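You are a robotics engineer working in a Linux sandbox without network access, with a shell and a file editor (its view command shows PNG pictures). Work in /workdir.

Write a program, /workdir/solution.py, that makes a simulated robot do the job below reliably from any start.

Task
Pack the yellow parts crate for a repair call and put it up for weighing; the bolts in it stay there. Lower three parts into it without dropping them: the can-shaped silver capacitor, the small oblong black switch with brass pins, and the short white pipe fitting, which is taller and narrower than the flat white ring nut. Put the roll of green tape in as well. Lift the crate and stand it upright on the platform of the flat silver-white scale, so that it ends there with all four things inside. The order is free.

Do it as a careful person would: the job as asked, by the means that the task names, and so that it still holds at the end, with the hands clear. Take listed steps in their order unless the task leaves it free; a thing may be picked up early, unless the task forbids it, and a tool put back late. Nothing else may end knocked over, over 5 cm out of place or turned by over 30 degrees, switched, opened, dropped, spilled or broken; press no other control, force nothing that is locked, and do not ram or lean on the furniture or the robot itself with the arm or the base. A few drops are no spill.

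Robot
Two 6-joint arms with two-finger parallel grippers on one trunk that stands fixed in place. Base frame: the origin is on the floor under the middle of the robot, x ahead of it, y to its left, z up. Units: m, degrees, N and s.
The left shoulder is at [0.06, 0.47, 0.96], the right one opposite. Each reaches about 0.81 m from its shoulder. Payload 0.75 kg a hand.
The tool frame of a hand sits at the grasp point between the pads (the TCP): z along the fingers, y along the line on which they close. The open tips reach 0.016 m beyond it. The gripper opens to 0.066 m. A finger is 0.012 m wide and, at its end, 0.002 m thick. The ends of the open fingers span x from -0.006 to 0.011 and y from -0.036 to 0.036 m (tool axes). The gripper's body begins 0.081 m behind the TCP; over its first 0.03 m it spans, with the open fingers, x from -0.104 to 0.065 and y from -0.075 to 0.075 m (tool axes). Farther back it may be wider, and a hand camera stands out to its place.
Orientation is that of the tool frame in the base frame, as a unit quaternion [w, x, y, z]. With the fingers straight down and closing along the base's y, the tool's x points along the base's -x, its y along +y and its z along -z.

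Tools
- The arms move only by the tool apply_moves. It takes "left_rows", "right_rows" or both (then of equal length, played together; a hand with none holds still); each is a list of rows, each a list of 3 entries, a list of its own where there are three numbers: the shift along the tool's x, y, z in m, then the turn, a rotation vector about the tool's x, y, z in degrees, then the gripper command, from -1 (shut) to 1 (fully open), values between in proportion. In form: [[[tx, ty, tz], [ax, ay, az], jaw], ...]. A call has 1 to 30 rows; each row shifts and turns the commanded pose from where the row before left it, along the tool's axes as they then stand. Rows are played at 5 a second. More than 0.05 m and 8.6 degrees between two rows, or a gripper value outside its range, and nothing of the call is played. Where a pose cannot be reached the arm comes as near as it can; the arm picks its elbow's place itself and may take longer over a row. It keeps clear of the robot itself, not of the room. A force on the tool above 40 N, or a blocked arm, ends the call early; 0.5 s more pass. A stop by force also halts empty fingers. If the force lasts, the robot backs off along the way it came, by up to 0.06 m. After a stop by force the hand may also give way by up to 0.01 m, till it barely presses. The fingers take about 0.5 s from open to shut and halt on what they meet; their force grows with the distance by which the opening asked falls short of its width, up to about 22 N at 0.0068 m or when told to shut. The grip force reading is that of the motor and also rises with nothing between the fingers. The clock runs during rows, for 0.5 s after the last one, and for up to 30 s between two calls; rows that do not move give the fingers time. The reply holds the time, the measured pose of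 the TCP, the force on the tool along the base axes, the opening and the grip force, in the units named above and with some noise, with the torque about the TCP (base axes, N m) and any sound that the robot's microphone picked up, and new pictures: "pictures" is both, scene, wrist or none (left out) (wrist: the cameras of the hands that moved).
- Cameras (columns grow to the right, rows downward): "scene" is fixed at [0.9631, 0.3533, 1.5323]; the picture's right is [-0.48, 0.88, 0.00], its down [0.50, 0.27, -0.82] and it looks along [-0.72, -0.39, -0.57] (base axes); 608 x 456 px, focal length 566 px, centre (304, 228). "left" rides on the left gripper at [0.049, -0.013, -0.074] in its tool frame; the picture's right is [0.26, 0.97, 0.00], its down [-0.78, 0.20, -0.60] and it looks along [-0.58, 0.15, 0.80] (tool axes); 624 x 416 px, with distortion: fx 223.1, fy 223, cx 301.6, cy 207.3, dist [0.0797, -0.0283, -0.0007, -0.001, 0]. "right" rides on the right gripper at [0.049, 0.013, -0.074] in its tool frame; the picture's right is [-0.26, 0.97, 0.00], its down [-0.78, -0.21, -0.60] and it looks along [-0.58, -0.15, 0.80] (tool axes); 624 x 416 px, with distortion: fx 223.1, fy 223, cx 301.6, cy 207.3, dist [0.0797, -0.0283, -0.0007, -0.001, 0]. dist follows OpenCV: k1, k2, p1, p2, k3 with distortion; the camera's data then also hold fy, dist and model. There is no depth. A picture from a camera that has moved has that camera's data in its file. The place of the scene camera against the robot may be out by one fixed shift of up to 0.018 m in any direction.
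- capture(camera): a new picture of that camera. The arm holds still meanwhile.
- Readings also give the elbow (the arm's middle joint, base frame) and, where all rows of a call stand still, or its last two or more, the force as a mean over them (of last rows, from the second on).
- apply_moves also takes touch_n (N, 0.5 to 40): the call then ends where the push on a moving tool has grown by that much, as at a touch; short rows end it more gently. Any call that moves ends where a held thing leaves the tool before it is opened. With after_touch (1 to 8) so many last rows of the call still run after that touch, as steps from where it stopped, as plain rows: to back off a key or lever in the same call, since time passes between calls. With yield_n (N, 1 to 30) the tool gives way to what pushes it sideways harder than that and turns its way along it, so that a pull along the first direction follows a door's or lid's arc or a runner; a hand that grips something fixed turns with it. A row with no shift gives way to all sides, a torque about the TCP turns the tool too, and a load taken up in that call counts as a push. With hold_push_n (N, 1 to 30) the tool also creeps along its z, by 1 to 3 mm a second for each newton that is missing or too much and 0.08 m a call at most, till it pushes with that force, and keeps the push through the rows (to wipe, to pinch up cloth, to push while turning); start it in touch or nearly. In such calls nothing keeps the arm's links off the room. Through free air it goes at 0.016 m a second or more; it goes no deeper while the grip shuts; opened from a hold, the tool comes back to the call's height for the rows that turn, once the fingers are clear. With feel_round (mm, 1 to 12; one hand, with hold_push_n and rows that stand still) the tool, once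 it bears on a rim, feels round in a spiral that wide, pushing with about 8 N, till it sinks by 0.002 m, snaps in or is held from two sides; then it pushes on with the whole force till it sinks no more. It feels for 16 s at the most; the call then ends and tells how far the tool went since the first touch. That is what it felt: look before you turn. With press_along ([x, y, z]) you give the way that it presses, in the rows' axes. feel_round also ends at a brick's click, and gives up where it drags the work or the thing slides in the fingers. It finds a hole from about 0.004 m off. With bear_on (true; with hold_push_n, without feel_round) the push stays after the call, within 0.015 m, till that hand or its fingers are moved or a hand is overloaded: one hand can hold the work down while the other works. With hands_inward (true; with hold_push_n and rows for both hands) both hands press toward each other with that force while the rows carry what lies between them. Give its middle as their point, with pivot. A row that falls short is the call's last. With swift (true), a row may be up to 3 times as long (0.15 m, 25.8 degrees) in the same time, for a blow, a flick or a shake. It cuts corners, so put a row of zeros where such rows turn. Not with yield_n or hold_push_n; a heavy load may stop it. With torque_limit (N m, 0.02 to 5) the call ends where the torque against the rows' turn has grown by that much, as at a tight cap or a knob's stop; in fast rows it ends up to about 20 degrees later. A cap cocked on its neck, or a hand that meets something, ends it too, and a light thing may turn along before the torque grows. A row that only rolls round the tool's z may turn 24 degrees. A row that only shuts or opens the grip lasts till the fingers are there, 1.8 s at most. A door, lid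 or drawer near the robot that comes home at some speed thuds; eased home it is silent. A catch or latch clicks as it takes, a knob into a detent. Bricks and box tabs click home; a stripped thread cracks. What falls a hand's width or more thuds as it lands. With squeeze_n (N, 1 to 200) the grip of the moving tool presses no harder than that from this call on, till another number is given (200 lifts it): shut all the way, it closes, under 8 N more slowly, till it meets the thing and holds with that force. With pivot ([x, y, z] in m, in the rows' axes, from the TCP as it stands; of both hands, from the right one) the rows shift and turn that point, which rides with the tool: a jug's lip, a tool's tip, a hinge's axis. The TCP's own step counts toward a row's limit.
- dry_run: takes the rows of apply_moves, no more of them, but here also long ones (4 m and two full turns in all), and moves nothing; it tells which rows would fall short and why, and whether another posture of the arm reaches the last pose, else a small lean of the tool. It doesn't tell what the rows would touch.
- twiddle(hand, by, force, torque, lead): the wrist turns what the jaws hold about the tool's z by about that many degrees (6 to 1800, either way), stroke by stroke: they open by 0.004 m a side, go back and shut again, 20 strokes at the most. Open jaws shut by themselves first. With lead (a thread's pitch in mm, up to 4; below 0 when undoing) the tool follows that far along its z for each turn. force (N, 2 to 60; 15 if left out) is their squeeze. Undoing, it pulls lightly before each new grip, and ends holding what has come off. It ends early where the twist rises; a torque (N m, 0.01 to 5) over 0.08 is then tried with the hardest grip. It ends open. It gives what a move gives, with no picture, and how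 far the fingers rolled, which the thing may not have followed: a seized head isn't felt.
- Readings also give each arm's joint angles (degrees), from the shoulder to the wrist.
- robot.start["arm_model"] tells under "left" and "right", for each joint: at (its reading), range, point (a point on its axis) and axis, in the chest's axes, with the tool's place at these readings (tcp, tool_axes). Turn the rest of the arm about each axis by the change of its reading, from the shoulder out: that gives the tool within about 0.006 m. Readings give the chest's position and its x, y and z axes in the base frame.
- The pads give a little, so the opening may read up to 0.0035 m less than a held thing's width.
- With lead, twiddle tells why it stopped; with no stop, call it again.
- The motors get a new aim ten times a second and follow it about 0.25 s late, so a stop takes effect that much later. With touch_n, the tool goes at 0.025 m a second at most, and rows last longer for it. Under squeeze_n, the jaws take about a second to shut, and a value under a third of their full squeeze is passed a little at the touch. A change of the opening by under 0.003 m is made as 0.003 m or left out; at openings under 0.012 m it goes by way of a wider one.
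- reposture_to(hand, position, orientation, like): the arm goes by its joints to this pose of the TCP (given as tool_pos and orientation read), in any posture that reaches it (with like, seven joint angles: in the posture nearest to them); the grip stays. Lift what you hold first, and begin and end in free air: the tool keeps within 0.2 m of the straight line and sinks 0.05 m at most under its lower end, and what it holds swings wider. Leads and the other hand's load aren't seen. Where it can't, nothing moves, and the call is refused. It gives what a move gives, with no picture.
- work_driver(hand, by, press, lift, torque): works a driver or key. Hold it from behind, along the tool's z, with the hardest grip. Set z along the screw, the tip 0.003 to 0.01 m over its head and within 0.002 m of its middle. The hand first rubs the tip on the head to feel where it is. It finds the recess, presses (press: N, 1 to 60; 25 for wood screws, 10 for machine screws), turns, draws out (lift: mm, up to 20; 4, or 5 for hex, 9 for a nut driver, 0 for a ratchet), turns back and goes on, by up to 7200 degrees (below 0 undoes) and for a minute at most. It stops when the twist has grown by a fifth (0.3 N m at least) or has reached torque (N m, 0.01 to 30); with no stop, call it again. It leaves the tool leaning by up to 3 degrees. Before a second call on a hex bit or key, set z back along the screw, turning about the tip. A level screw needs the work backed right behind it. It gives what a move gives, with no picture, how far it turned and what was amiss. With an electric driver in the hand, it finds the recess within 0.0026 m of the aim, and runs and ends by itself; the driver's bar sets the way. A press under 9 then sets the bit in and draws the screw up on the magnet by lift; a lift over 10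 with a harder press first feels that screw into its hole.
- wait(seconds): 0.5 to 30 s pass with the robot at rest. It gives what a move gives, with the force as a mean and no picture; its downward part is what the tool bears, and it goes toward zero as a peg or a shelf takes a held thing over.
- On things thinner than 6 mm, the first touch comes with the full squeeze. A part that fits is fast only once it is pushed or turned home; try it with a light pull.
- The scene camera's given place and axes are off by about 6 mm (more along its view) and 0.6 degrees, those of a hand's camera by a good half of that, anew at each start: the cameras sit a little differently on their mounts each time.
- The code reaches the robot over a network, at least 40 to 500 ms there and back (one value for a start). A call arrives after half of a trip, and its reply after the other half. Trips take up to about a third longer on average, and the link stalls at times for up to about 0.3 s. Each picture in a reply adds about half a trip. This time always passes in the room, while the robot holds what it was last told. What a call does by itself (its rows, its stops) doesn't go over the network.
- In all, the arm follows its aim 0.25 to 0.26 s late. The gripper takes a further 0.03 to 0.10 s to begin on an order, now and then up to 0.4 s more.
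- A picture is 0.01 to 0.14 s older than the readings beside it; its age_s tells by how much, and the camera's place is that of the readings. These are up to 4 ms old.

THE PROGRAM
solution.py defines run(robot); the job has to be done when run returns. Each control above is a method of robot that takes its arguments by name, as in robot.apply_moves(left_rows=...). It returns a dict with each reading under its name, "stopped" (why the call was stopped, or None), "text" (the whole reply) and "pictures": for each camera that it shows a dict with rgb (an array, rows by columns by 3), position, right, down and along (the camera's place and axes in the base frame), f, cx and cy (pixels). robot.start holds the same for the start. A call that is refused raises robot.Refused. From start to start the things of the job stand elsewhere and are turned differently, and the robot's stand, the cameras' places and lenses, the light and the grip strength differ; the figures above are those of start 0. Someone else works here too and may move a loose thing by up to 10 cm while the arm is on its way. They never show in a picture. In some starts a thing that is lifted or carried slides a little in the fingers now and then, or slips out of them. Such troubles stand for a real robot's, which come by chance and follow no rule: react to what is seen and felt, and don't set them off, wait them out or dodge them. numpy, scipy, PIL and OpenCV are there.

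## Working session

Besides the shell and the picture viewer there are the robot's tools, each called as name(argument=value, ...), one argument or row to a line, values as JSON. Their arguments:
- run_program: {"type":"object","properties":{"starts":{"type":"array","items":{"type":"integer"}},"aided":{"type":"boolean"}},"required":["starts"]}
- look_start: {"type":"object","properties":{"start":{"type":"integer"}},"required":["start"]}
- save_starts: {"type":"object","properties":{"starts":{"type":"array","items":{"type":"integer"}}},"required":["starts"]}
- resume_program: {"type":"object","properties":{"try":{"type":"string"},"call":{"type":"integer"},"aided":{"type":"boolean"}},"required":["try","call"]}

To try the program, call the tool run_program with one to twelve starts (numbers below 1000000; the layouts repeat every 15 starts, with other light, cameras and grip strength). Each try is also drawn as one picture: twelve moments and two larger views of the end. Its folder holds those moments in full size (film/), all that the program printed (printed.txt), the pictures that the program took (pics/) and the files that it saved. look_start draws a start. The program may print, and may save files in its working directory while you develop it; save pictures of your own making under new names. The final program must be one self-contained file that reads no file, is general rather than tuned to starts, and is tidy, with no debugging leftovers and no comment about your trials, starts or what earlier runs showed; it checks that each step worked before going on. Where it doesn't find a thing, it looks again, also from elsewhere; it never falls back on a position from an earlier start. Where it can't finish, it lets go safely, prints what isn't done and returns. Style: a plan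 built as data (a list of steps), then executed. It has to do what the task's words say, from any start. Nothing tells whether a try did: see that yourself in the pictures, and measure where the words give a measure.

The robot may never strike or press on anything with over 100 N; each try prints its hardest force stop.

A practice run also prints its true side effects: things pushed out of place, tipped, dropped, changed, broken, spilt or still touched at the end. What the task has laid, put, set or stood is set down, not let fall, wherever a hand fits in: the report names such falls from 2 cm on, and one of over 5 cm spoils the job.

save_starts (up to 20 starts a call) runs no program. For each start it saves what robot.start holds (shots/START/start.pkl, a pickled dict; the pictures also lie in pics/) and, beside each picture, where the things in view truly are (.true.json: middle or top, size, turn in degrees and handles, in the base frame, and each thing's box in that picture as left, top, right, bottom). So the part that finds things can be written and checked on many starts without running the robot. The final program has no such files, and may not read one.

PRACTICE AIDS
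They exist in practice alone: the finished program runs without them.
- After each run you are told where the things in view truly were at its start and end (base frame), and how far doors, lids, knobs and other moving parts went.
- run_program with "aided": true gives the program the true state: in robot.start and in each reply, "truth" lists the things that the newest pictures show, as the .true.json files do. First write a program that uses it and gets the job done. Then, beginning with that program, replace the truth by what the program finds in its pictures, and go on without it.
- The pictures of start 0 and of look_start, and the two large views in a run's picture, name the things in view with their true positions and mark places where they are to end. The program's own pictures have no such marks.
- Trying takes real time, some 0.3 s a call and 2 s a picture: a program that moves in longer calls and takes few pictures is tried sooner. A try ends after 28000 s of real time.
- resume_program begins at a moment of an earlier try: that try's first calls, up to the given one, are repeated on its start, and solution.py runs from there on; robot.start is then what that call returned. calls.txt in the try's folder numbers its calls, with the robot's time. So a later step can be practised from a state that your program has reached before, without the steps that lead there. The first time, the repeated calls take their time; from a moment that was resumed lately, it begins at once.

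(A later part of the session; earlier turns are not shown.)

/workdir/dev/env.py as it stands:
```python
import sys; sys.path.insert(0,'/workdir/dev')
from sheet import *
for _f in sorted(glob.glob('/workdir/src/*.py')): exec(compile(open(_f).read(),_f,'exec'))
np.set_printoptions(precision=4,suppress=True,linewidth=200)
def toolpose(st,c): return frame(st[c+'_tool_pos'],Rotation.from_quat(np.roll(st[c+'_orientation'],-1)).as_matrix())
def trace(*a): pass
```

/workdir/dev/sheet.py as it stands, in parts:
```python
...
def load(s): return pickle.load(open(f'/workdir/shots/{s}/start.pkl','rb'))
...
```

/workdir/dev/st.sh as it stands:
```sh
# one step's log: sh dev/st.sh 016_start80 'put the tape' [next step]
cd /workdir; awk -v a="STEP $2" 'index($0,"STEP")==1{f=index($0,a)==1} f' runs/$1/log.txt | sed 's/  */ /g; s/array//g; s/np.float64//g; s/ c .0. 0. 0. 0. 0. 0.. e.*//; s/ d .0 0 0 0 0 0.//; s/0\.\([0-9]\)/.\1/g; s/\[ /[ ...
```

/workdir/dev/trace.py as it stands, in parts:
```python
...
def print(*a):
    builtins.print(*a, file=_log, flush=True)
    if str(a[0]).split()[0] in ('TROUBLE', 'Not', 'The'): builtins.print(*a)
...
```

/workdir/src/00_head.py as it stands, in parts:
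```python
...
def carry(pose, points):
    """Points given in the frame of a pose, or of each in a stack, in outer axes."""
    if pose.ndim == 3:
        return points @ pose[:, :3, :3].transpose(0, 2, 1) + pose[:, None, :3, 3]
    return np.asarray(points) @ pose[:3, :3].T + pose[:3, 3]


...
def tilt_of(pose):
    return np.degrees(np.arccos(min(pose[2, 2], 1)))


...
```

run_program(
  starts=[111,109,112,113,114,115,116,117,118,119,122,125],
  aided=true,
)

```text
start 111: the program ran to its end; ended at 387 s after 139 calls; force stops 0; side effects: none; picture: runs/018_start111/film.png
truly, at the start (base frame, m): run capacitor middle [0.255, 0.208, 0.909], turned 31.0 degrees; parts bin middle [0.311, -0.046, 0.922], turned -172.0 degrees; pressure switch middle [0.373, 0.236, 0.873], turned 35.0 degrees; union tailpiece middle [0.454, -0.276, 0.881], turned -166.0 degrees; insulating tape middle [0.31, -0.271, 0.869], turned 75.0 degrees; kitchen scale pan top [0.5, -0.032, 0.878], turned 0.0 degrees; hex bolt middle [0.296, -0.114, 0.869], turned -148.0 degrees; hex bolt middle [0.35, -0.104, 0.869], turned -159.0 degrees; hex bolt middle [0.287, -0.066, 0.869], turned -176.0 degrees; hex bolt middle [0.343, -0.065, 0.869], turned 179.0 degrees; hex bolt middle [0.286, -0.027, 0.869], turned -170.0 degrees; hex bolt middle [0.331, -0.017, 0.869], turned -169.0 degrees; long nut driver middle [0.498, 0.437, 0.871], turned -90.0 degrees; hex bolt middle [0.328, 0.023, 0.869], turned 171.0 degrees; hex bolt middle [0.269, 0.02, 0.869], turned -175.0 degrees; kitchen scale middle [0.5, -0.05, 0.869], turned 0.0 degrees
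truly, at the end (base frame, m): run capacitor middle [0.493, 0.05, 0.934], turned -78.0 degrees; parts bin middle [0.484, -0.03, 0.94], turned 170.0 degrees; pressure switch middle [0.503, -0.008, 0.904], turned 177.0 degrees; union tailpiece middle [0.48, -0.099, 0.917], turned 53.0 degrees; insulating tape middle [0.509, -0.068, 0.899], turned 60.0 degrees; kitchen scale pan top [0.5, -0.032, 0.878], turned 0.0 degrees; wire brush middle [0.55, -0.77, 0.88], turned -82.0 degrees; pliers middle [0.378, -0.888, 0.868], turned -20.0 degrees
truly, parts that move: kitchen scale tare button slides from 0 (shut) to 2 (open) mm: -0 at the start, -0 to -0 on the way, -0 at the end; upper puller jaw turns from -6 (shut) to 28 (open) degrees: 19.3 at the start, 19.3 to 19.3 on the way, 19.3 at the end; front puller jaw turns from -6 (shut) to 28 (open) degrees: -1.2 at the start, -1.2 to -1.2 on the way, -1.2 at the end
TROUBLE put the fitting into the crate: the fingers missed the fitting
The packed crate stands on the scale.

start 109: the program ran to its end; ended at 270 s after 122 calls; force stops 0; side effects: none; picture: runs/018_start109/film.png
truly, at the start (base frame, m): run capacitor middle [0.278, 0.246, 0.909], turned 154.0 degrees; parts bin middle [0.32, -0.05, 0.922], turned 0.0 degrees; pressure switch middle [0.426, 0.161, 0.873], turned -151.0 degrees; union tailpiece middle [0.395, -0.343, 0.881], turned -66.0 degrees; insulating tape middle [0.292, -0.289, 0.869], turned -70.0 degrees; kitchen scale pan top [0.5, -0.032, 0.878], turned 0.0 degrees; hex bolt middle [0.293, -0.115, 0.869], turned -18.0 degrees; hex bolt middle [0.352, -0.122, 0.869], turned -4.0 degrees; hex bolt middle [0.296, -0.076, 0.869], turned 2.0 degrees; hex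 bolt middle [0.342, -0.072, 0.869], turned 2.0 degrees; hex bolt middle [0.347, -0.034, 0.869], turned -5.0 degrees; hex bolt middle [0.291, -0.027, 0.869], turned -10.0 degrees; long nut driver middle [0.498, 0.437, 0.871], turned -90.0 degrees; hex bolt middle [0.29, 0.013, 0.869], turned 13.0 degrees; hex bolt middle [0.345, 0.015, 0.869], turned 24.0 degrees; kitchen scale middle [0.5, -0.05, 0.869], turned 0.0 degrees
truly, at the end (base frame, m): run capacitor middle [0.456, -0.029, 0.904], turned -42.0 degrees; parts bin middle [0.482, -0.026, 0.94], turned -10.0 degrees; pressure switch middle [0.498, -0.048, 0.895], turned -159.0 degrees; union tailpiece middle [0.479, -0.092, 0.926], turned -67.0 degrees; insulating tape middle [0.494, -0.109, 0.895], turned -77.0 degrees; kitchen scale pan top [0.5, -0.032, 0.878], turned 0.0 degrees; pliers middle [0.378, -0.887, 0.868], turned -20.0 degrees; wire brush middle [0.55, -0.77, 0.88], turned -82.0 degrees
truly, parts that move: kitchen scale tare button slides from 0 (shut) to 2 (open) mm: -0 at the start, -0 to -0 on the way, -0 at the end
The packed crate stands on the scale.

start 112: the program ran to its end; ended at 316 s after 122 calls; force stops 0; side effects: none; picture: runs/018_start112/film.png
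truly, at the start (base frame, m): run capacitor middle [0.405, 0.273, 0.909], turned -108.0 degrees; parts bin middle [0.365, -0.061, 0.922], turned 0.0 degrees; pressure switch middle [0.516, 0.262, 0.873], turned 179.0 degrees; union tailpiece middle [0.514, -0.258, 0.881], turned 101.0 degrees; insulating tape middle [0.331, -0.365, 0.869], turned -13.0 degrees; kitchen scale pan top [0.55, -0.032, 0.878], turned 0.0 degrees; hex bolt middle [0.338, -0.126, 0.869], turned -18.0 degrees; hex bolt middle [0.396, -0.133, 0.869], turned -4.0 degrees; hex bolt middle [0.341, -0.087, 0.869], turned 2.0 degrees; hex bolt middle [0.335, 0.002, 0.869], turned 12.0 degrees; hex bolt middle [0.387, -0.084, 0.869], turned 2.0 degrees; hex bolt middle [0.336, -0.038, 0.869], turned -10.0 degrees; hex bolt middle [0.39, 0.004, 0.869], turned 24.0 degrees; hex bolt middle [0.392, -0.045, 0.869], turned -5.0 degrees; kitchen scale middle [0.55, -0.05, 0.869], turned 0.0 degrees; kitchen scale tare button middle [0.605, -0.136, 0.879], slid to -0.0 (shut 0.0, open 0.002)
truly, at the end (base frame, m): run capacitor middle [0.538, 0.013, 0.931], turned 148.0 degrees; parts bin middle [0.534, -0.027, 0.94], turned -10.0 degrees; pressure switch middle [0.533, -0.032, 0.897], turned 164.0 degrees; union tailpiece middle [0.511, -0.074, 0.918], turned 85.0 degrees; insulating tape middle [0.534, -0.11, 0.896], turned -54.0 degrees; housing screw middle [0.515, -0.69, 0.864], turned -10.0 degrees; housing screw middle [0.523, -0.725, 0.864], turned -1.0 degrees; pliers middle [0.428, -0.887, 0.868], turned -20.0 degrees
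truly, parts that move: kitchen scale tare button slides from 0 (shut) to 2 (open) mm: -0 at the start, -0 to -0 on the way, -0 at the end; shaft seal box lid turns from 0 (shut) to 150 (open) degrees: -0 at the start, -0 to -0 on the way, -0 at the end; repair kit box lid turns from 0 (shut) to 150 (open) degrees: -0 at the start, -0 to -0 on the way, -0 at the end
The packed crate stands on the scale.

start 113: the program ran to its end; ended at 274 s after 117 calls; force stops 0; side effects: none; picture: runs/018_start113/film.png
truly, at the start (base frame, m): run capacitor middle [0.307, 0.121, 0.909], turned 92.0 degrees; parts bin middle [0.37, -0.05, 0.922], turned 0.0 degrees; pressure switch middle [0.431, 0.191, 0.873], turned -59.0 degrees; union tailpiece middle [0.499, -0.305, 0.881], turned -10.0 degrees; insulating tape middle [0.362, -0.353, 0.869], turned 136.0 degrees; kitchen scale pan top [0.55, -0.032, 0.878], turned 0.0 degrees; hex bolt middle [0.343, -0.115, 0.869], turned -18.0 degrees; hex bolt middle [0.346, -0.076, 0.869], turned 2.0 degrees; hex bolt middle [0.341, -0.027, 0.869], turned -10.0 degrees; hex bolt middle [0.402, -0.122, 0.869], turned -4.0 degrees; hex bolt middle [0.392, -0.072, 0.869], turned 2.0 degrees; hex bolt middle [0.34, 0.013, 0.869], turned 13.0 degrees; long nut driver middle [0.548, 0.437, 0.871], turned -90.0 degrees; kitchen scale middle [0.55, -0.05, 0.869], turned 0.0 degrees
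truly, at the end (base frame, m): run capacitor middle [0.536, 0.021, 0.934], turned 34.0 degrees; parts bin middle [0.534, -0.024, 0.94], turned -10.0 degrees; pressure switch middle [0.561, -0.035, 0.895], turned -26.0 degrees; union tailpiece middle [0.51, -0.096, 0.928], turned -29.0 degrees; insulating tape middle [0.526, -0.098, 0.897], turned 113.0 degrees; long nut driver middle [0.548, 0.437, 0.871], turned -90.0 degrees; pliers middle [0.428, -0.887, 0.868], turned -20.0 degrees
truly, parts that move: kitchen scale tare button slides from 0 (shut) to 2 (open) mm: -0 at the start, -0 to -0 on the way, -0 at the end; upper puller jaw turns from -6 (shut) to 28 (open) degrees: 19.3 at the start, 19.3 to 19.3 on the way, 19.3 at the end; front puller jaw turns from -6 (shut) to 28 (open) degrees: -1.2 at the start, -1.2 to -1.2 on the way, -1.2 at the end; puller spindle slides from -60 (shut) to 2 (open) mm: 0 at the start, 0 to 0 on the way, 0 at the end
The packed crate stands on the scale.

start 114: the program ran to its end; ended at 298 s after 124 calls; force stops 0; side effects: none; picture: runs/018_start114/film.png
truly, at the start (base frame, m): run capacitor middle [0.457, 0.288, 0.909], turned -81.0 degrees; parts bin middle [0.355, -0.02, 0.922], turned -168.0 degrees; pressure switch middle [0.543, 0.196, 0.873], turned -5.0 degrees; union tailpiece middle [0.468, -0.264, 0.881], turned 164.0 degrees; insulating tape middle [0.359, -0.247, 0.869], turned -141.0 degrees; kitchen scale pan top [0.55, 0.018, 0.878], turned 0.0 degrees; hex bolt middle [0.309, 0.044, 0.869], turned -172.0 degrees; hex bolt middle [0.344, -0.089, 0.869], turned -144.0 degrees; hex bolt middle [0.332, -0.042, 0.869], turned -173.0 degrees; hex bolt middle [0.368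, 0.05, 0.869], turned 174.0 degrees; hex bolt middle [0.329, -0.003, 0.869], turned -166.0 degrees; hex bolt middle [0.397, -0.075, 0.869], turned -155.0 degrees; hex bolt middle [0.373, 0.01, 0.869], turned -166.0 degrees; hex bolt middle [0.388, -0.037, 0.869], turned -178.0 degrees; kitchen scale middle [0.55, 0.0, 0.869], turned 0.0 degrees
truly, at the end (base frame, m): run capacitor middle [0.547, 0.092, 0.935], turned -175.0 degrees; parts bin middle [0.53, 0.022, 0.94], turned 170.0 degrees; pressure switch middle [0.554, 0.028, 0.899], turned -9.0 degrees; union tailpiece middle [0.494, -0.01, 0.914], turned -164.0 degrees; insulating tape middle [0.548, -0.022, 0.899], turned -146.0 degrees; housing screw middle [0.515, -0.64, 0.864], turned -10.0 degrees; long nut driver middle [0.548, 0.487, 0.871], turned -90.0 degrees; pliers middle [0.428, -0.838, 0.868], turned -20.0 degrees; wire brush middle [0.6, -0.72, 0.88], turned -82.0 degrees
truly, parts that move: kitchen scale tare button slides from 0 (shut) to 2 (open) mm: -0 at the start, -0 to -0 on the way, -0 at the end; shaft seal box lid turns from 0 (shut) to 150 (open) degrees: -0 at the start, -0 to -0 on the way, -0 at the end; repair kit box lid turns from 0 (shut) to 150 (open) degrees: -0 at the start, -0 to -0 on the way, -0 at the end; bearing box lid turns from 0 (shut) to 150 (open) degrees: -0 at the start, -0 to -0 on the way, -0 at the end; upper puller jaw turns from -6 (shut) to 28 (open) degrees: 19.3 at the start, 19.3 to 19.3 on the way, 19.3 at the end; front puller jaw turns from -6 (shut) to 28 (open) degrees: -1.2 at the start, -1.2 to -1.2 on the way, -1.2 at the end; puller spindle slides from -60 (shut) to 2 (open) mm: 0 at the start, 0 to 0 on the way, 0 at the end
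The packed crate stands on the scale.

start 115: the program ran to its end; ended at 396 s after 142 calls; force stops 0; side effects: none; picture: runs/018_start115/film.png
truly, at the start (base frame, m): run capacitor middle [0.338, 0.171, 0.909], turned 85.0 degrees; parts bin middle [0.373, -0.055, 0.922], turned -178.0 degrees; pressure switch middle [0.584, 0.145, 0.873], turned -37.0 degrees; union tailpiece middle [0.436, -0.258, 0.881], turned -141.0 degrees; insulating tape middle [0.32, -0.263, 0.869], turned -166.0 degrees; kitchen scale pan top [0.55, -0.032, 0.878], turned 0.0 degrees; hex bolt middle [0.35, -0.121, 0.869], turned -154.0 degrees; hex bolt middle [0.347, -0.072, 0.869], turned 177.0 degrees; hex bolt middle [0.405, -0.117, 0.869], turned -166.0 degrees; hex bolt middle [0.402, -0.077, 0.869], turned 172.0 degrees; hex bolt middle [0.35, -0.033, 0.869], turned -176.0 degrees; hex bolt middle [0.396, -0.028, 0.869], turned -176.0 degrees; hex bolt middle [0.339, 0.016, 0.869], turned 178.0 degrees; hex bolt middle [0.398, 0.011, 0.869], turned 164.0 degrees; long nut driver middle [0.548, 0.437, 0.871], turned -90.0 degrees; kitchen scale middle [0.55, -0.05, 0.869], turned 0.0 degrees
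truly, at the end (base frame, m): run capacitor middle [0.575, 0.065, 0.931], turned 86.0 degrees; parts bin middle [0.536, -0.02, 0.94], turned 171.0 degrees; pressure switch middle [0.566, 0.025, 0.901], turned -19.0 degrees; union tailpiece middle [0.538, -0.093, 0.916], turned 113.0 degrees; insulating tape middle [0.552, -0.054, 0.896], turned 163.0 degrees; long nut driver middle [0.548, 0.437, 0.871], turned -90.0 degrees; steel parts dish middle [0.45, 0.79, 0.881], turned -90.0 degrees; rubber mallet middle [0.65, 0.72, 0.889], turned -86.0 degrees; pliers middle [0.428, -0.887, 0.868], turned -20.0 degrees
truly, parts that move: kitchen scale tare button slides from 0 (shut) to 2 (open) mm: -0 at the start, -0 to -0 on the way, -0 at the end; shaft seal box lid turns from 0 (shut) to 150 (open) degrees: -0 at the start, -0 to -0 on the way, -0 at the end; repair kit box lid turns from 0 (shut) to 150 (open) degrees: -0 at the start, -0 to -0 on the way, -0 at the end; bearing box lid turns from 0 (shut) to 150 (open) degrees: -0 at the start, -0 to -0 on the way, -0 at the end
TROUBLE put the fitting into the crate: the fingers missed the fitting
The packed crate stands on the scale.

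start 116: the program ran to its end; ended at 359 s after 144 calls; force stops 0; side effects: none; picture: runs/018_start116/film.png
truly, at the start (base frame, m): run capacitor middle [0.367, 0.295, 0.909], turned 30.0 degrees; parts bin middle [0.354, -0.03, 0.922], turned -180.0 degrees; pressure switch middle [0.521, 0.244, 0.873], turned -104.0 degrees; union tailpiece middle [0.478, -0.228, 0.881], turned -58.0 degrees; insulating tape middle [0.358, -0.322, 0.869], turned -21.0 degrees; kitchen scale pan top [0.55, 0.018, 0.878], turned 0.0 degrees; hex bolt middle [0.329, -0.095, 0.869], turned -156.0 degrees; hex bolt middle [0.322, 0.042, 0.869], turned 176.0 degrees; hex bolt middle [0.327, -0.046, 0.869], turned 175.0 degrees; hex bolt middle [0.384, -0.093, 0.869], turned -167.0 degrees; hex bolt middle [0.332, -0.008, 0.869], turned -178.0 degrees; hex bolt middle [0.381, 0.035, 0.869], turned 162.0 degrees; hex bolt middle [0.383, -0.053, 0.869], turned 170.0 degrees; hex bolt middle [0.378, -0.004, 0.869], turned -177.0 degrees; kitchen scale middle [0.55, 0.0, 0.869], turned 0.0 degrees
truly, at the end (base frame, m): run capacitor middle [0.578, 0.106, 0.931], turned 13.0 degrees; parts bin middle [0.533, 0.023, 0.94], turned 170.0 degrees; pressure switch middle [0.552, 0.065, 0.898], turned 174.0 degrees; union tailpiece middle [0.501, -0.014, 0.914], turned -79.0 degrees; insulating tape middle [0.556, -0.023, 0.899], turned -33.0 degrees; housing screw middle [0.515, -0.64, 0.864], turned -10.0 degrees; long nut driver middle [0.548, 0.487, 0.871], turned -90.0 degrees; pliers middle [0.428, -0.838, 0.868], turned -20.0 degrees; wire brush middle [0.6, -0.72, 0.88], turned -82.0 degrees
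truly, parts that move: kitchen scale tare button slides from 0 (shut) to 2 (open) mm: -0 at the start, -0 to -0 on the way, -0 at the end; shaft seal box lid turns from 0 (shut) to 150 (open) degrees: -0 at the start, -0 to -0 on the way, -0 at the end; repair kit box lid turns from 0 (shut) to 150 (open) degrees: -0 at the start, -0 to -0 on the way, -0 at the end; bearing box lid turns from 0 (shut) to 150 (open) degrees: -0 at the start, -0 to -0 on the way, -0 at the end; upper puller jaw turns from -6 (shut) to 28 (open) degrees: 19.3 at the start, 19.3 to 19.3 on the way, 19.3 at the end; puller spindle slides from -60 (shut) to 2 (open) mm: 0 at the start, 0 to 0 on the way, 0 at the end; front puller jaw turns from -6 (shut) to 28 (open) degrees: -1.2 at the start, -1.2 to -1.2 on the way, -1.2 at the end; rear puller jaw turns from -6 (shut) to 28 (open) degrees: -1.5 at the start, -1.5 to -1.5 on the way, -1.5 at the end
The packed crate stands on the scale.

start 117: the program ran to its end; ended at 309 s after 123 calls; force stops 0; side effects: none; picture: runs/018_start117/film.png
truly, at the start (base frame, m): run capacitor middle [0.35, 0.165, 0.909], turned 157.0 degrees; parts bin middle [0.37, -0.05, 0.922], turned 0.0 degrees; pressure switch middle [0.561, 0.139, 0.873], turned -89.0 degrees; union tailpiece middle [0.483, -0.393, 0.881], turned 65.0 degrees; insulating tape middle [0.334, -0.263, 0.869], turned -32.0 degrees; kitchen scale pan top [0.55, -0.032, 0.878], turned 0.0 degrees; hex bolt middle [0.34, 0.013, 0.869], turned 13.0 degrees; hex bolt middle [0.343, -0.115, 0.869], turned -18.0 degrees; hex bolt middle [0.341, -0.027, 0.869], turned -10.0 degrees; hex bolt middle [0.395, 0.015, 0.869], turned 24.0 degrees;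 hex bolt middle [0.402, -0.122, 0.869], turned -4.0 degrees; hex bolt middle [0.346, -0.076, 0.869], turned 2.0 degrees; hex bolt middle [0.397, -0.034, 0.869], turned -5.0 degrees; hex bolt middle [0.392, -0.072, 0.869], turned 2.0 degrees; kitchen scale middle [0.55, -0.05, 0.869], turned 0.0 degrees; kitchen scale tare button middle [0.605, -0.136, 0.879], slid to -0.0 (shut 0.0, open 0.002)
truly, at the end (base frame, m): run capacitor middle [0.541, 0.017, 0.931], turned 158.0 degrees; parts bin middle [0.534, -0.027, 0.94], turned -9.0 degrees; pressure switch middle [0.525, -0.026, 0.895], turned 174.0 degrees; union tailpiece middle [0.527, -0.076, 0.914], turned 52.0 degrees; insulating tape middle [0.555, -0.106, 0.891], turned -16.0 degrees; kitchen scale pan top [0.55, -0.032, 0.878], turned 0.0 degrees; long nut driver middle [0.548, 0.437, 0.871], turned -90.0 degrees; steel parts dish middle [0.45, 0.79, 0.881], turned -90.0 degrees; rubber mallet middle [0.65, 0.72, 0.889], turned -86.0 degrees; pliers middle [0.428, -0.887, 0.868], turned -20.0 degrees
truly, parts that move: kitchen scale tare button slides from 0 (shut) to 2 (open) mm: -0 at the start, -0 to -0 on the way, -0 at the end; shaft seal box lid turns from 0 (shut) to 150 (open) degrees: -0 at the start, -0 to -0 on the way, -0 at the end; repair kit box lid turns from 0 (shut) to 150 (open) degrees: -0 at the start, -0 to -0 on the way, -0 at the end; bearing box lid turns from 0 (shut) to 150 (open) degrees: -0 at the start, -0 to -0 on the way, -0 at the end; upper puller jaw turns from -6 (shut) to 28 (open) degrees: 19.3 at the start, 19.3 to 19.3 on the way, 19.3 at the end; front puller jaw turns from -6 (shut) to 28 (open) degrees: -1.2 at the start, -1.2 to -1.2 on the way, -1.2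 at the end
The packed crate stands on the scale.

start 118: the program ran to its end; ended at 317 s after 130 calls; force stops 0; side effects: none; picture: runs/018_start118/film.png
truly, at the start (base frame, m): run capacitor middle [0.478, 0.193, 0.909], turned 39.0 degrees; parts bin middle [0.364, -0.001, 0.922], turned 0.0 degrees; pressure switch middle [0.406, 0.31, 0.873], turned 151.0 degrees; union tailpiece middle [0.505, -0.163, 0.881], turned -179.0 degrees; insulating tape middle [0.348, -0.175, 0.869], turned 120.0 degrees; kitchen scale pan top [0.55, 0.018, 0.878], turned 0.0 degrees; hex bolt middle [0.334, 0.062, 0.869], turned 13.0 degrees; hex bolt middle [0.335, 0.022, 0.869], turned -10.0 degrees; hex bolt middle [0.389, 0.064, 0.869], turned 24.0 degrees; hex bolt middle [0.39, 0.015, 0.869], turned -5.0 degrees; hex bolt middle [0.34, -0.027, 0.869], turned 3.0 degrees; hex bolt middle [0.386, -0.023, 0.869], turned 2.0 degrees; hex bolt middle [0.337, -0.067, 0.869], turned -18.0 degrees; hex bolt middle [0.396, -0.073, 0.869], turned -4.0 degrees; housing screw middle [0.515, -0.64, 0.864], turned -10.0 degrees; kitchen scale middle [0.55, 0.0, 0.869], turned 0.0 degrees
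truly, at the end (base frame, m): run capacitor middle [0.548, 0.108, 0.931], turned 96.0 degrees; parts bin middle [0.531, 0.022, 0.94], turned -10.0 degrees; pressure switch middle [0.551, 0.038, 0.904], turned 173.0 degrees; union tailpiece middle [0.535, -0.04, 0.917], turned 175.0 degrees; insulating tape middle [0.561, -0.014, 0.896], turned 50.0 degrees; kitchen scale pan top [0.55, 0.018, 0.878], turned 0.0 degrees; housing screw middle [0.515, -0.64, 0.864], turned -10.0 degrees; long nut driver middle [0.548, 0.487, 0.871], turned -90.0 degrees; pliers middle [0.428, -0.837, 0.868], turned -20.0 degrees; steel parts dish middle [0.45, 0.84, 0.881], turned -90.0 degrees; wire brush middle [0.6, -0.72, 0.88], turned -82.0 degrees
truly, parts that move: kitchen scale tare button slides from 0 (shut) to 2 (open) mm: -0 at the start, -0 to -0 on the way, -0 at the end; upper puller jaw turns from -6 (shut) to 28 (open) degrees: 19.3 at the start, 19.3 to 19.3 on the way, 19.3 at the end
The packed crate stands on the scale.

start 119: the program ran to its end; ended at 300 s after 121 calls; force stops 0; side effects: none; picture: runs/018_start119/film.png
truly, at the start (base frame, m): run capacitor middle [0.312, 0.302, 0.909], turned 123.0 degrees; parts bin middle [0.351, -0.021, 0.922], turned 166.0 degrees; pressure switch middle [0.41, 0.183, 0.873], turned 33.0 degrees; union tailpiece middle [0.456, -0.317, 0.881], turned 46.0 degrees; insulating tape middle [0.344, -0.24, 0.869], turned 154.0 degrees; kitchen scale pan top [0.55, 0.018, 0.878], turned 0.0 degrees; hex bolt middle [0.312, -0.078, 0.869], turned -170.0 degrees; hex bolt middle [0.365, -0.089, 0.869], turned 179.0 degrees; hex bolt middle [0.373, -0.05, 0.869], turned 157.0 degrees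; hex bolt middle [0.321, -0.031, 0.869], turned 162.0 degrees; hex bolt middle [0.335, 0.006, 0.869], turned 168.0 degrees; hex bolt middle [0.38, -0.001, 0.869], turned 169.0 degrees; hex bolt middle [0.393, 0.036, 0.869], turned 149.0 degrees; hex bolt middle [0.337, 0.056, 0.869], turned 163.0 degrees; long nut driver middle [0.548, 0.487, 0.871], turned -90.0 degrees; kitchen scale middle [0.55, 0.0, 0.869], turned 0.0 degrees
truly, at the end (base frame, m): run capacitor middle [0.55, 0.11, 0.931], turned 170.0 degrees; parts bin middle [0.534, 0.025, 0.94], turned 169.0 degrees; pressure switch middle [0.561, 0.025, 0.898], turned -7.0 degrees; union tailpiece middle [0.544, -0.05, 0.903], turned 29.0 degrees; insulating tape middle [0.522, 0.032, 0.911], turned -149.0 degrees; housing screw middle [0.515, -0.64, 0.864], turned -10.0 degrees; pliers middle [0.428, -0.838, 0.868], turned -20.0 degrees; wire brush middle [0.6, -0.72, 0.88], turned -82.0 degrees
truly, parts that move: kitchen scale tare button slides from 0 (shut) to 2 (open) mm: -0 at the start, -0 to -0 on the way, -0 at the end
TROUBLE put the switch into the crate: the switch is not where it was
The packed crate stands on the scale.

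start 122: the program ran to its end; ended at 344 s after 126 calls; force stops 0; side effects: none; picture: runs/018_start122/film.png
truly, at the start (base frame, m): run capacitor middle [0.379, 0.166, 0.909], turned 30.0 degrees; parts bin middle [0.354, -0.056, 0.922], turned -13.0 degrees; pressure switch middle [0.45, 0.253, 0.873], turned 35.0 degrees; union tailpiece middle [0.421, -0.388, 0.881], turned -52.0 degrees; insulating tape middle [0.37, -0.243, 0.869], turned 28.0 degrees; kitchen scale pan top [0.55, -0.032, 0.878], turned 0.0 degrees; hex bolt middle [0.339, 0.012, 0.869], turned 0.0 degrees; hex bolt middle [0.331, -0.027, 0.869], turned -23.0 degrees; hex bolt middle [0.392, 0.002, 0.869], turned 11.0 degrees; hex bolt middle [0.313, -0.114, 0.869], turned -31.0 degrees; hex bolt middle [0.369, -0.133, 0.869], turned -17.0 degrees; hex bolt middle [0.383, -0.046, 0.869], turned -18.0 degrees; hex bolt middle [0.325, -0.076, 0.869], turned -10.0 degrees; hex bolt middle [0.371, -0.083, 0.869], turned -11.0 degrees; kitchen scale middle [0.55, -0.05, 0.869], turned 0.0 degrees
truly, at the end (base frame, m): run capacitor middle [0.541, 0.018, 0.934], turned -67.0 degrees; parts bin middle [0.534, -0.028, 0.94], turned -10.0 degrees; pressure switch middle [0.55, -0.033, 0.902], turned 168.0 degrees; union tailpiece middle [0.521, -0.075, 0.915], turned -64.0 degrees; insulating tape middle [0.548, -0.11, 0.895], turned -50.0 degrees; kitchen scale pan top [0.55, -0.032, 0.878], turned 0.0 degrees; housing screw middle [0.515, -0.69, 0.864], turned -10.0 degrees; long nut driver middle [0.548, 0.437, 0.871], turned -90.0 degrees; pliers middle [0.428, -0.888, 0.868], turned -20.0 degrees
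truly, parts that move: kitchen scale tare button slides from 0 (shut) to 2 (open) mm: -0 at the start, -0 to -0 on the way, -0 at the end
The packed crate stands on the scale.

start 125: the program ran to its end; ended at 281 s after 121 calls; force stops 0; side effects: none; picture: runs/018_start125/film.png
truly, at the start (base frame, m): run capacitor middle [0.402, 0.085, 0.909], turned 65.0 degrees; parts bin middle [0.37, -0.1, 0.922], turned 0.0 degrees; pressure switch middle [0.534, 0.169, 0.873], turned 12.0 degrees; union tailpiece middle [0.427, -0.294, 0.881], turned -42.0 degrees; insulating tape middle [0.311, -0.398, 0.869], turned 48.0 degrees; kitchen scale pan top [0.55, -0.082, 0.878], turned 0.0 degrees; hex bolt middle [0.343, -0.166, 0.869], turned -18.0 degrees; hex bolt middle [0.346, -0.126, 0.869], turned 2.0 degrees; hex bolt middle [0.401, -0.172, 0.869], turned -4.0 degrees; hex bolt middle [0.392, -0.123, 0.869], turned 2.0 degrees; hex bolt middle [0.341, -0.077, 0.869], turned -10.0 degrees; hex bolt middle [0.397, -0.084, 0.869], turned -5.0 degrees; hex bolt middle [0.34, -0.037, 0.869], turned 13.0 degrees; hex bolt middle [0.395, -0.035, 0.869], turned 24.0 degrees; long nut driver middle [0.548, 0.387, 0.871], turned -90.0 degrees; kitchen scale middle [0.55, -0.1, 0.869], turned 0.0 degrees
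truly, at the end (base frame, m): run capacitor middle [0.548, -0.011, 0.931], turned 17.0 degrees; parts bin middle [0.553, -0.052, 0.94], turned 1.0 degrees; pressure switch middle [0.577, -0.091, 0.898], turned 20.0 degrees; union tailpiece middle [0.516, -0.063, 0.914], turned 91.0 degrees; insulating tape middle [0.587, -0.131, 0.904], turned 57.0 degrees; kitchen scale pan top [0.55, -0.082, 0.878], turned 0.0 degrees; steel parts dish middle [0.45, 0.74, 0.881], turned -90.0 degrees; long nut driver middle [0.548, 0.387, 0.871], turned -90.0 degrees; rubber mallet middle [0.65, 0.67, 0.889], turned -86.0 degrees
truly, parts that move: kitchen scale tare button slides from 0 (shut) to 2 (open) mm: -0 at the start, -0 to -0 on the way, -0 at the end; shaft seal box lid turns from 0 (shut) to 150 (open) degrees: -0 at the start, -0 to -0 on the way, -0 at the end; repair kit box lid turns from 0 (shut) to 150 (open) degrees: -0 at the start, -0 to -0 on the way, -0 at the end
The packed crate stands on the scale.
```

```bash
cd /workdir/dev; export OPENBLAS_NUM_THREADS=1; for s in 111 115; do sh st.sh 018_start$s 'put the fitting' | cut -c1-170 | head -12; done; cat > t44.py <<'E'
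from tools import *
import re,sys
K=np.array([1e3,1e3,1e3])
for run in sorted(glob.glob('/workdir/runs/%s_*'%sys.argv[1])):
    L=open(run+'/log.txt').read(); L=L[L.index('\ngaps'):]
    out=[]; sc=None
    for n,tag in re.findall(r'\n *(\d+) (watch) ',L):
        d=pickle.load(open(f'{run}/v{int(n):03d}.pkl','rb')); T={t['name']:t for t in d['truth']}
        if 'kitchen scale' in T: sc=np.array(T['kitchen scale']['centre'])-[0,0,0.009]
        c=T['parts bin']; true=np.array(c['centre'])-sc
        f=lambda P:((carry(P,(0,0,0.0622))-d['scale'][:3,3]-true)*K).round().astype(int)
        over=true[0]>-0.1
        out.append(f"{'O' if over else 'b'} z{(true[2]-0.0622)*1e3:.0f} t{c['tilt']} kin{f(d['expected'])}t{tilt_of(d['expected']):.0f} cam{f(d['found'])}t{tilt_of(d['found']):.0f}")
    print(run[-3:],re.sub(r' +',' ',' | '.join(out[:-2])).replace('[ ','['))
E
python3 t44.py 018
```

```text
STEP put the fitting into the crate
 35 fitting 1.00/1.00/1 [.451 -.282 .86 ] 0 d [-1 -2 0 0 0 0] c [0. -0. -1.9 .4 .3 0. ] e [-1. -4.6 .8 -1.5 4.3 -1.3]
grasp fitting right 14.7
 36 aim .99/.88/1 [.452 -.275 .86 ] 0 d [1 7 0 0 0 0] c [0. -0. -.1 1.1 -.2 0. ] e [-.8 -3.7 -.9 -1.1 4.6 -1.3]
gap fitting .0 [1. 1.6 2. ]
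TROUBLE put the fitting into the crate: the fingers missed the fitting
 37 watch .94/1.00/1 [.308 -.042 .86 ] -173
 38 fitting none
 39 fitting none
 40 guess none
 41 guess 1.00/.55/1 [.372 -.199 .86 ] 170 d []
 42 fitting .99/1.00/1 [.375 -.209 .86 ] 0 d [4 -9 0 0 0 -170] c [-0. 0. -.1 .1 .2 -0. ] e [-.5 -2.4 -.6 0. 4.4 -1.3]
STEP put the fitting into the crate
 41 fitting 1.00/1.00/1 [.439 -.258 .86 ] 0 d [2 -3 0 0 0 0] c [0. -0. -.6 -0. .1 0. ] e [1.6 2.5 -.2 3.9 .4 -.7]
grasp fitting right 13.3
 42 aim .98/.83/1 [.438 -.259 .86 ] 0 d [-1 -1 0 0 0 0] c [-0. -0. .9 -.2 -.2 0. ] e [1.3 2. -.7 3.9 .5 -.7]
gap fitting .0 [.1 -1.4 -3.1]
TROUBLE put the fitting into the crate: the fingers missed the fitting
 43 watch .96/1.00/1 [.376 -.053 .86 ] -177
 44 fitting none
 45 fitting 1.00/.53/1 [.363 -.278 .86 ] 0 d [-75 -19 0 0 0 0] c [-0. 0. -.6 .1 -.2 -0. ] e [1. 1.6 .2 3.7 .3 -.7]
grasp fitting right 13.2
 46 aim 1.00/.81/1 [.361 -.275 .86 ] 0 d [-1 3 0 0 0 0] c [-0. 0. -.3 .4 .5 0. ] e [.8 1.3 -.4 3.8 .2 -.7]
gap fitting .0092 [.6 .8 1.2]
109 b z40 t4 kin[3 -7 6]t0 cam[1 -3 6]t4 | b z40 t0 kin[0 -2 6]t0 cam[1 -2 6]t1 | O z37 t0 kin[2 -4 7]t0 cam[-1 2 5]t1 | O z18 t0 kin[0 3 7]t0 cam[-2 5 6]t1
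111 b z41 t3 kin[0 8 6]t1 cam[3 8 5]t3 | O z40 t3 kin[4 7 2]t0 cam[0 3 3]t3 | O z38 t2 kin[0 3 3]t1 cam[0 3 2]t1 | O z18 t0 kin[0 3 4]t1 cam[0 3 4]t2
112 b z43 t3 kin[3 -1 3]t0 cam[1 0 2]t3 | b z42 t0 kin[1 0 2]t0 cam[1 0 2]t0 | O z44 t0 kin[1 0 2]t0 cam[0 -1 0]t1 | O z18 t0 kin[1 -2 2]t0 cam[0 -1 1]t1
113 b z42 t3 kin[-1 -5 3]t0 cam[0 -4 1]t4 | b z43 t1 kin[0 -5 2]t0 cam[0 -5 1]t1 | O z45 t1 kin[1 -5 1]t0 cam[0 -2 0]t1 | O z18 t0 kin[1 -1 2]t0 cam[0 -1 1]t2
114 b z45 t3 kin[2 -2 0]t0 cam[0 0 0]t3 | b z44 t0 kin[-1 0 0]t1 cam[-1 0 0]t1 | O z48 t1 kin[0 1 2]t0 cam[1 0 1]t1 | O z36 t1 kin[1 0 1]t1 cam[0 0 1]t1 | O z18 t0 kin[0 0 5]t0 cam[1 0 3]t1
115 b z42 t3 kin[-1 -5 4]t0 cam[2 -5 4]t4 | b z41 t1 kin[2 -4 3]t0 cam[1 -5 3]t1 | O z43 t2 kin[0 -4 3]t0 cam[0 -2 2]t2 | O z18 t0 kin[-2 -3 8]t0 cam[2 -2 5]t2
116 b z43 t4 kin[1 0 5]t0 cam[3 2 2]t6 | b z43 t1 kin[3 2 2]t0 cam[2 1 -1]t0 | O z43 t1 kin[2 2 1]t0 cam[0 1 -1]t1 | O z18 t0 kin[2 2 0]t0 cam[0 0 -1]t1
117 b z38 t5 kin[1 -9 6]t0 cam[2 -9 3]t6 | b z41 t2 kin[2 -9 4]t0 cam[2 -8 2]t1 | O z44 t1 kin[2 -9 3]t0 cam[-1 -2 1]t2 | O z43 t2 kin[-1 -1 1]t0 cam[-2 -2 0]t0 | O z18 t0 kin[-1 -1 4]t1 cam[-1 -2 2]t3
118 b z45 t3 kin[0 1 2]t0 cam[1 1 1]t3 | b z43 t1 kin[2 1 1]t0 cam[1 2 1]t1 | O z47 t0 kin[1 2 1]t0 cam[0 1 0]t1 | O z40 t1 kin[1 1 0]t1 cam[0 2 -1]t1 | O z18 t0 kin[0 3 1]t0 cam[0 2 0]t1
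119 b z44 t3 kin[5 -11 3]t0 cam[1 -10 1]t4 | b z44 t1 kin[0 -10 2]t0 cam[0 -10 1]t0 | O z41 t1 kin[1 -11 2]t0 cam[-1 -2 -1]t3 | O z45 t2 kin[-1 -1 -1]t0 cam[-1 0 -1]t1 | O z18 t0 kin[-1 1 2]t1 cam[-1 1 2]t2
122 b z43 t3 kin[-1 -5 3]t0 cam[0 -4 3]t4 | b z42 t1 kin[0 -3 3]t0 cam[0 -3 3]t1 | O z46 t1 kin[-2 -4 2]t0 cam[-1 -1 1]t1 | O z43 t1 kin[0 -1 0]t0 cam[-1 -1 0]t0 | O z18 t0 kin[-2 -1 1]t0 cam[-2 -1 1]t1
125 b z41 t3 kin[1 3 4]t0 cam[2 2 2]t4 | b z43 t0 kin[2 2 2]t0 cam[1 2 1]t0 | O z43 t0 kin[2 2 3]t0 cam[1 0 1]t2 | O z18 t0 kin[2 -1 3]t0 cam[0 0 1]t2
```

```bash
cd /workdir/dev; export OPENBLAS_NUM_THREADS=1; sh st.sh 018_start109 'put the capacitor' | cut -c1-150; cat > t45.py <<'E'
from tools import *
import re,sys
for run in sorted(glob.glob('/workdir/runs/01[4-8]_*')):
    L=open(run+'/log.txt').read(); i=L.index('STEP put the capacitor'); L=L[i:L.index('STEP',i+5)]
    put=re.findall(r'\nput (.*)',L); dn=re.findall(r'\ndown (.*)',L); no=re.findall(r'\nnoted capacitor (.*)',L); held=re.findall(r'held (\S+) .* d (\[.*?\])',L)
    if put and no: print(run[-12:],re.sub(r' +',' ',f"{put[-1]} down{dn[-1]} held{held[-1][1]} > {no[-1]}").replace('[ ','[').replace('0.','.'))
E
python3 t45.py
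```

```text
STEP put the capacitor into the crate
 28 capacitor .69/1.00/1 [.276 .248 .86 ] 155 d [2 -2 0 0 0 174] c [.2 .1 -5.1 -1.5 1.7 -0. ] e [-.2 .6 3.4 -.3 -1.9 -1.8]
grasp capacitor left 14.4
 29 aim .69/1.00/1 [.277 .25 .86 ] 156 d [0 2 0 0 0 1] c [-.1 -0. 2. .3 .2 -0. ] e [-0. .5 -1.3 -1.8 -.2 -1.9]
gap capacitor .0378 [1.7 -.1 -1.1]
put 15.3 [-5. 49. 13.]
 30 watch .96/.84/1 [.322 -.045 .86 ] 1
 31 held .65/.81/1 [.324 -0. 1.03 ] 56 d [1 1 1 1 0 1]
 32 crate 1.00/.15/1 [.322 -.045 .86 ] 1 c [3.1 .1 4.4 .3 -.5 -.5] e [-.1 .4 .5 -1.5 -0. -1.9]
down [2.4 .1 1.2]
 33 crate .99/.47/1 [.322 -.045 .86 ] 1 c [-3.4 -.4 -.2 .6 -.6 .4] e [2.4 .4 3.9 -1.2 -.5 -2.4]
 34 inside .69/1.00/1 [.302 -.049 .863] 64 d [-19 -54 -12 -7 -2 6] c [.1 .8 2.5 .1 .1 -.1] e [-1.1 -0. 3.6 -.6 -1.1 -2. ]
noted capacitor 1 6 [-.021 -.004 .003]
/014_start10 12.6 [-11. -82. 14.] down[-.5 1.9 1.2] held[1 0 1 0 0 2] > 0 4 [-.007 -.09 .015]
/014_start11 5.2 [-2. -56. 4.] down[4.7 . 12.3] held[0 1 1 1 -1 0] > 0 12 [-.014 -.03 .012]
/014_start13 15.5 [-36. -2. 5.] down[.3 -4.1 12.3] held[0 -1 2 -1 -1 -1] > 0 8 [-.029 .005 .009]
/014_start14 2.8 [-1. -67. 4.] down[2.4 -3.4 8.2] held[-1 0 3 -1 -2 1] > 0 0 [.01 -.053 .014]
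/014_start20 6.7 [. 43. 4.] down[3.8 -2.7 1.6] held[-1 -4 0 -1 -2 -2] > 1 18 [-.021 .017 .019]
/014_start22 21.8 [3. 65. 13.] down[1.1 -.6 -1. ] held[0 0 2 0 0 0] > 1 21 [-.035 .019 .016]
/014_start24 11.6 [-11. -86. 5.] down[-.5 -5.9 8.3] held[2 -2 -1 1 0 -1] > 0 12 [-.01 -.076 .014]
/014_start27 14.2 [44. 4. 4.] down[1.4 -.1 5.8] held[2 -2 -1 0 2 2] > 0 13 [.054 .032 .019]
/015_start60 9.3 [. 86. 4.] down[-1.6 .7 -1.3] held[0 -1 2 2 0 0] > 0 2 [-.001 .088 .009]
/015_start61 13.1 [2. 82. 5.] down[-.4 -.4 7.2] held[1 -3 0 -2 0 1] > 0 3 [-.009 .087 .015]
/015_start62 23.3 [-. 75. 13.] down[2.1 -1. .5] held[2 0 1 0 -1 0] > 0 13 [. .077 .012]
/015_start63 14.0 [42. 4. 6.] down[1.7 -.4 .8] held[5 1 -1 -1 -2 1] > 0 1 [.046 .042 .012]
/015_start65 44.2 [3. 42. 32.] down[2.7 -2.6 1.5] held[2 -1 1 -1 -2 1] > 0 3 [-.004 .037 .029]
/015_start67 11.0 [-3. 42. 5.] down[1.4 -1.6 2.8] held[0 -1 1 0 -1 0] > 0 2 [-.006 .041 .01 ]
/015_start68 11.0 [-2. 42. 5.] down[-2. -1.3 .2] held[0 0 0 0 -2 -1] > 0 0 [-.006 .04 .009]
/015_start72 1.5 [42. 42. 4.] down[.2 -.9 1.9] held[3 -1 0 -1 -1 2] > 0 1 [.043 .042 .012]
/016_start64 14.3 [-. 81. 5.] down[-.5 -2. 6.6] held[0 0 0 0 0 0] > 0 5 [-.002 .086 .01 ]
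/016_start66 12.4 [-35. -86. 13.] down[1.7 -.3 .7] held[0 0 -1 0 0 1] > 0 0 [-.037 -.085 .01 ]
/016_start69 11.7 [1. -87. 4.] down[.6 -5.3 12.6] held[2 -2 -1 1 -2 1] > 1 7 [-.006 -.072 -.005]
/016_start70 1.3 [-. -86. 4.] down[.4 -1.8 2.8] held[2 0 -1 0 0 1] > 0 1 [-.001 -.088 .01 ]
/016_start71 13.1 [. -84. 13.] down[. .3 .2] held[1 1 -2 0 0 2] > 0 2 [.001 -.088 .008]
/016_start73 11.2 [1. 85. 4.] down[3.3 1.3 -.2] held[0 -1 -1 -1 0 1] > 0 0 [-.004 .085 .01 ]
/016_start74 12.3 [-. -87. 4.] down[1.4 -1.9 9.5] held[-1 -1 -1 0 0 -1] > 0 14 [.003 -.077 .016]
/016_start76 16.1 [-4. 48. 13.] down[.2 .7 1. ] held[-1 0 2 -1 0 4] > 1 1 [-.034 .013 .012]
/016_start80 11.3 [-6. 44. 4.] down[-.7 -1.8 .6] held[5 -1 2 -2 -2 1] > 0 0 [-.004 .042 .009]
/016_start95 12.9 [-4. 45. 4.] down[-.6 -1.5 . ] held[1 -1 0 0 -1 4] > 0 0 [-.004 .041 .01 ]
017_start104 24.1 [-7. -29. 33.] down[-2.6 -4. 8.8] held[1 -2 -3 1 -1 0] > 1 2 [.019 -.08 .024]
017_start106 15.4 [-2. 46. 13.] down[.5 -.5 -3.9] held[-2 0 0 1 0 2] > 0 1 [-.007 .044 .01 ]
017_start107 14.8 [-4. 47. 13.] down[-1. -.7 -5.6] held[1 1 0 0 0 0] > 0 0 [-.008 .043 .01 ]
017_start108 13.6 [-4. 44. 5.] down[-2. -1.6 3.8] held[-1 -3 -2 0 -1 -4] > 0 2 [-.007 .039 .009]
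017_start110 13.1 [-4. 45. 5.] down[-.6 -.3 2.4] held[2 -1 -1 0 0 3] > 0 0 [-.003 .044 .011]
017_start111 11.9 [-36. -86. 13.] down[-.4 -.8 -.4] held[1 -1 0 0 -1 0] > 0 1 [-.036 -.085 .012]
018_start109 15.3 [-5. 49. 13.] down[2.4 .1 1.2] held[1 1 1 1 0 1] > 1 6 [-.021 -.004 .003]
018_start111 11.6 [. -86. 4.] down[1.3 -3. 1.4] held[1 1 0 -1 0 0] > 0 6 [.005 -.08 .014]
018_start112 15.5 [-2. 45. 13.] down[1. -1. 1.7] held[0 -1 -1 0 -1 -1] > 0 1 [-.003 .041 .01 ]
018_start113 15.5 [-5. 49. 14.] down[-2.6 .6 -1.2] held[0 -2 -1 -1 0 2] > 0 10 [-.011 .05 .013]
018_start114 12.1 [. -87. 5.] down[1.4 -5.1 12.4] held[0 -1 2 -2 0 8] > 0 2 [-.018 -.073 .008]
018_start115 14.8 [-26. -88. 13.] down[.4 -1.8 16. ] held[0 -1 0 1 0 -1] > 0 0 [-.021 -.092 .011]
018_start116 14.0 [-27. -87. 14.] down[-.3 -1.3 -5.5] held[2 0 0 -1 -1 1] > 0 1 [-.023 -.088 .015]
018_start117 13.0 [-7. 44. 4.] down[3. 1.5 2.1] held[2 -1 2 0 -3 0] > 0 0 [-.004 .045 .01 ]
018_start118 1.8 [4. 86. 5.] down[1.6 -1.1 -.3] held[0 1 -1 0 0 -1] > 0 0 [. .087 .01 ]
018_start119 11.9 [-4. -84. 13.] down[-.4 1. .7] held[0 0 -1 0 0 1] > 0 1 [. -.085 .01 ]
018_start122 2.3 [-3. 55. 14.] down[-1.8 -4.1 -1.5] held[3 -2 0 -1 0 1] > 0 6 [-.001 .051 .011]
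018_start125 12.7 [-4. 45. 5.] down[-.9 -1.6 .5] held[2 -1 -1 1 0 2] > 0 0 [-.005 .043 .01 ]
```

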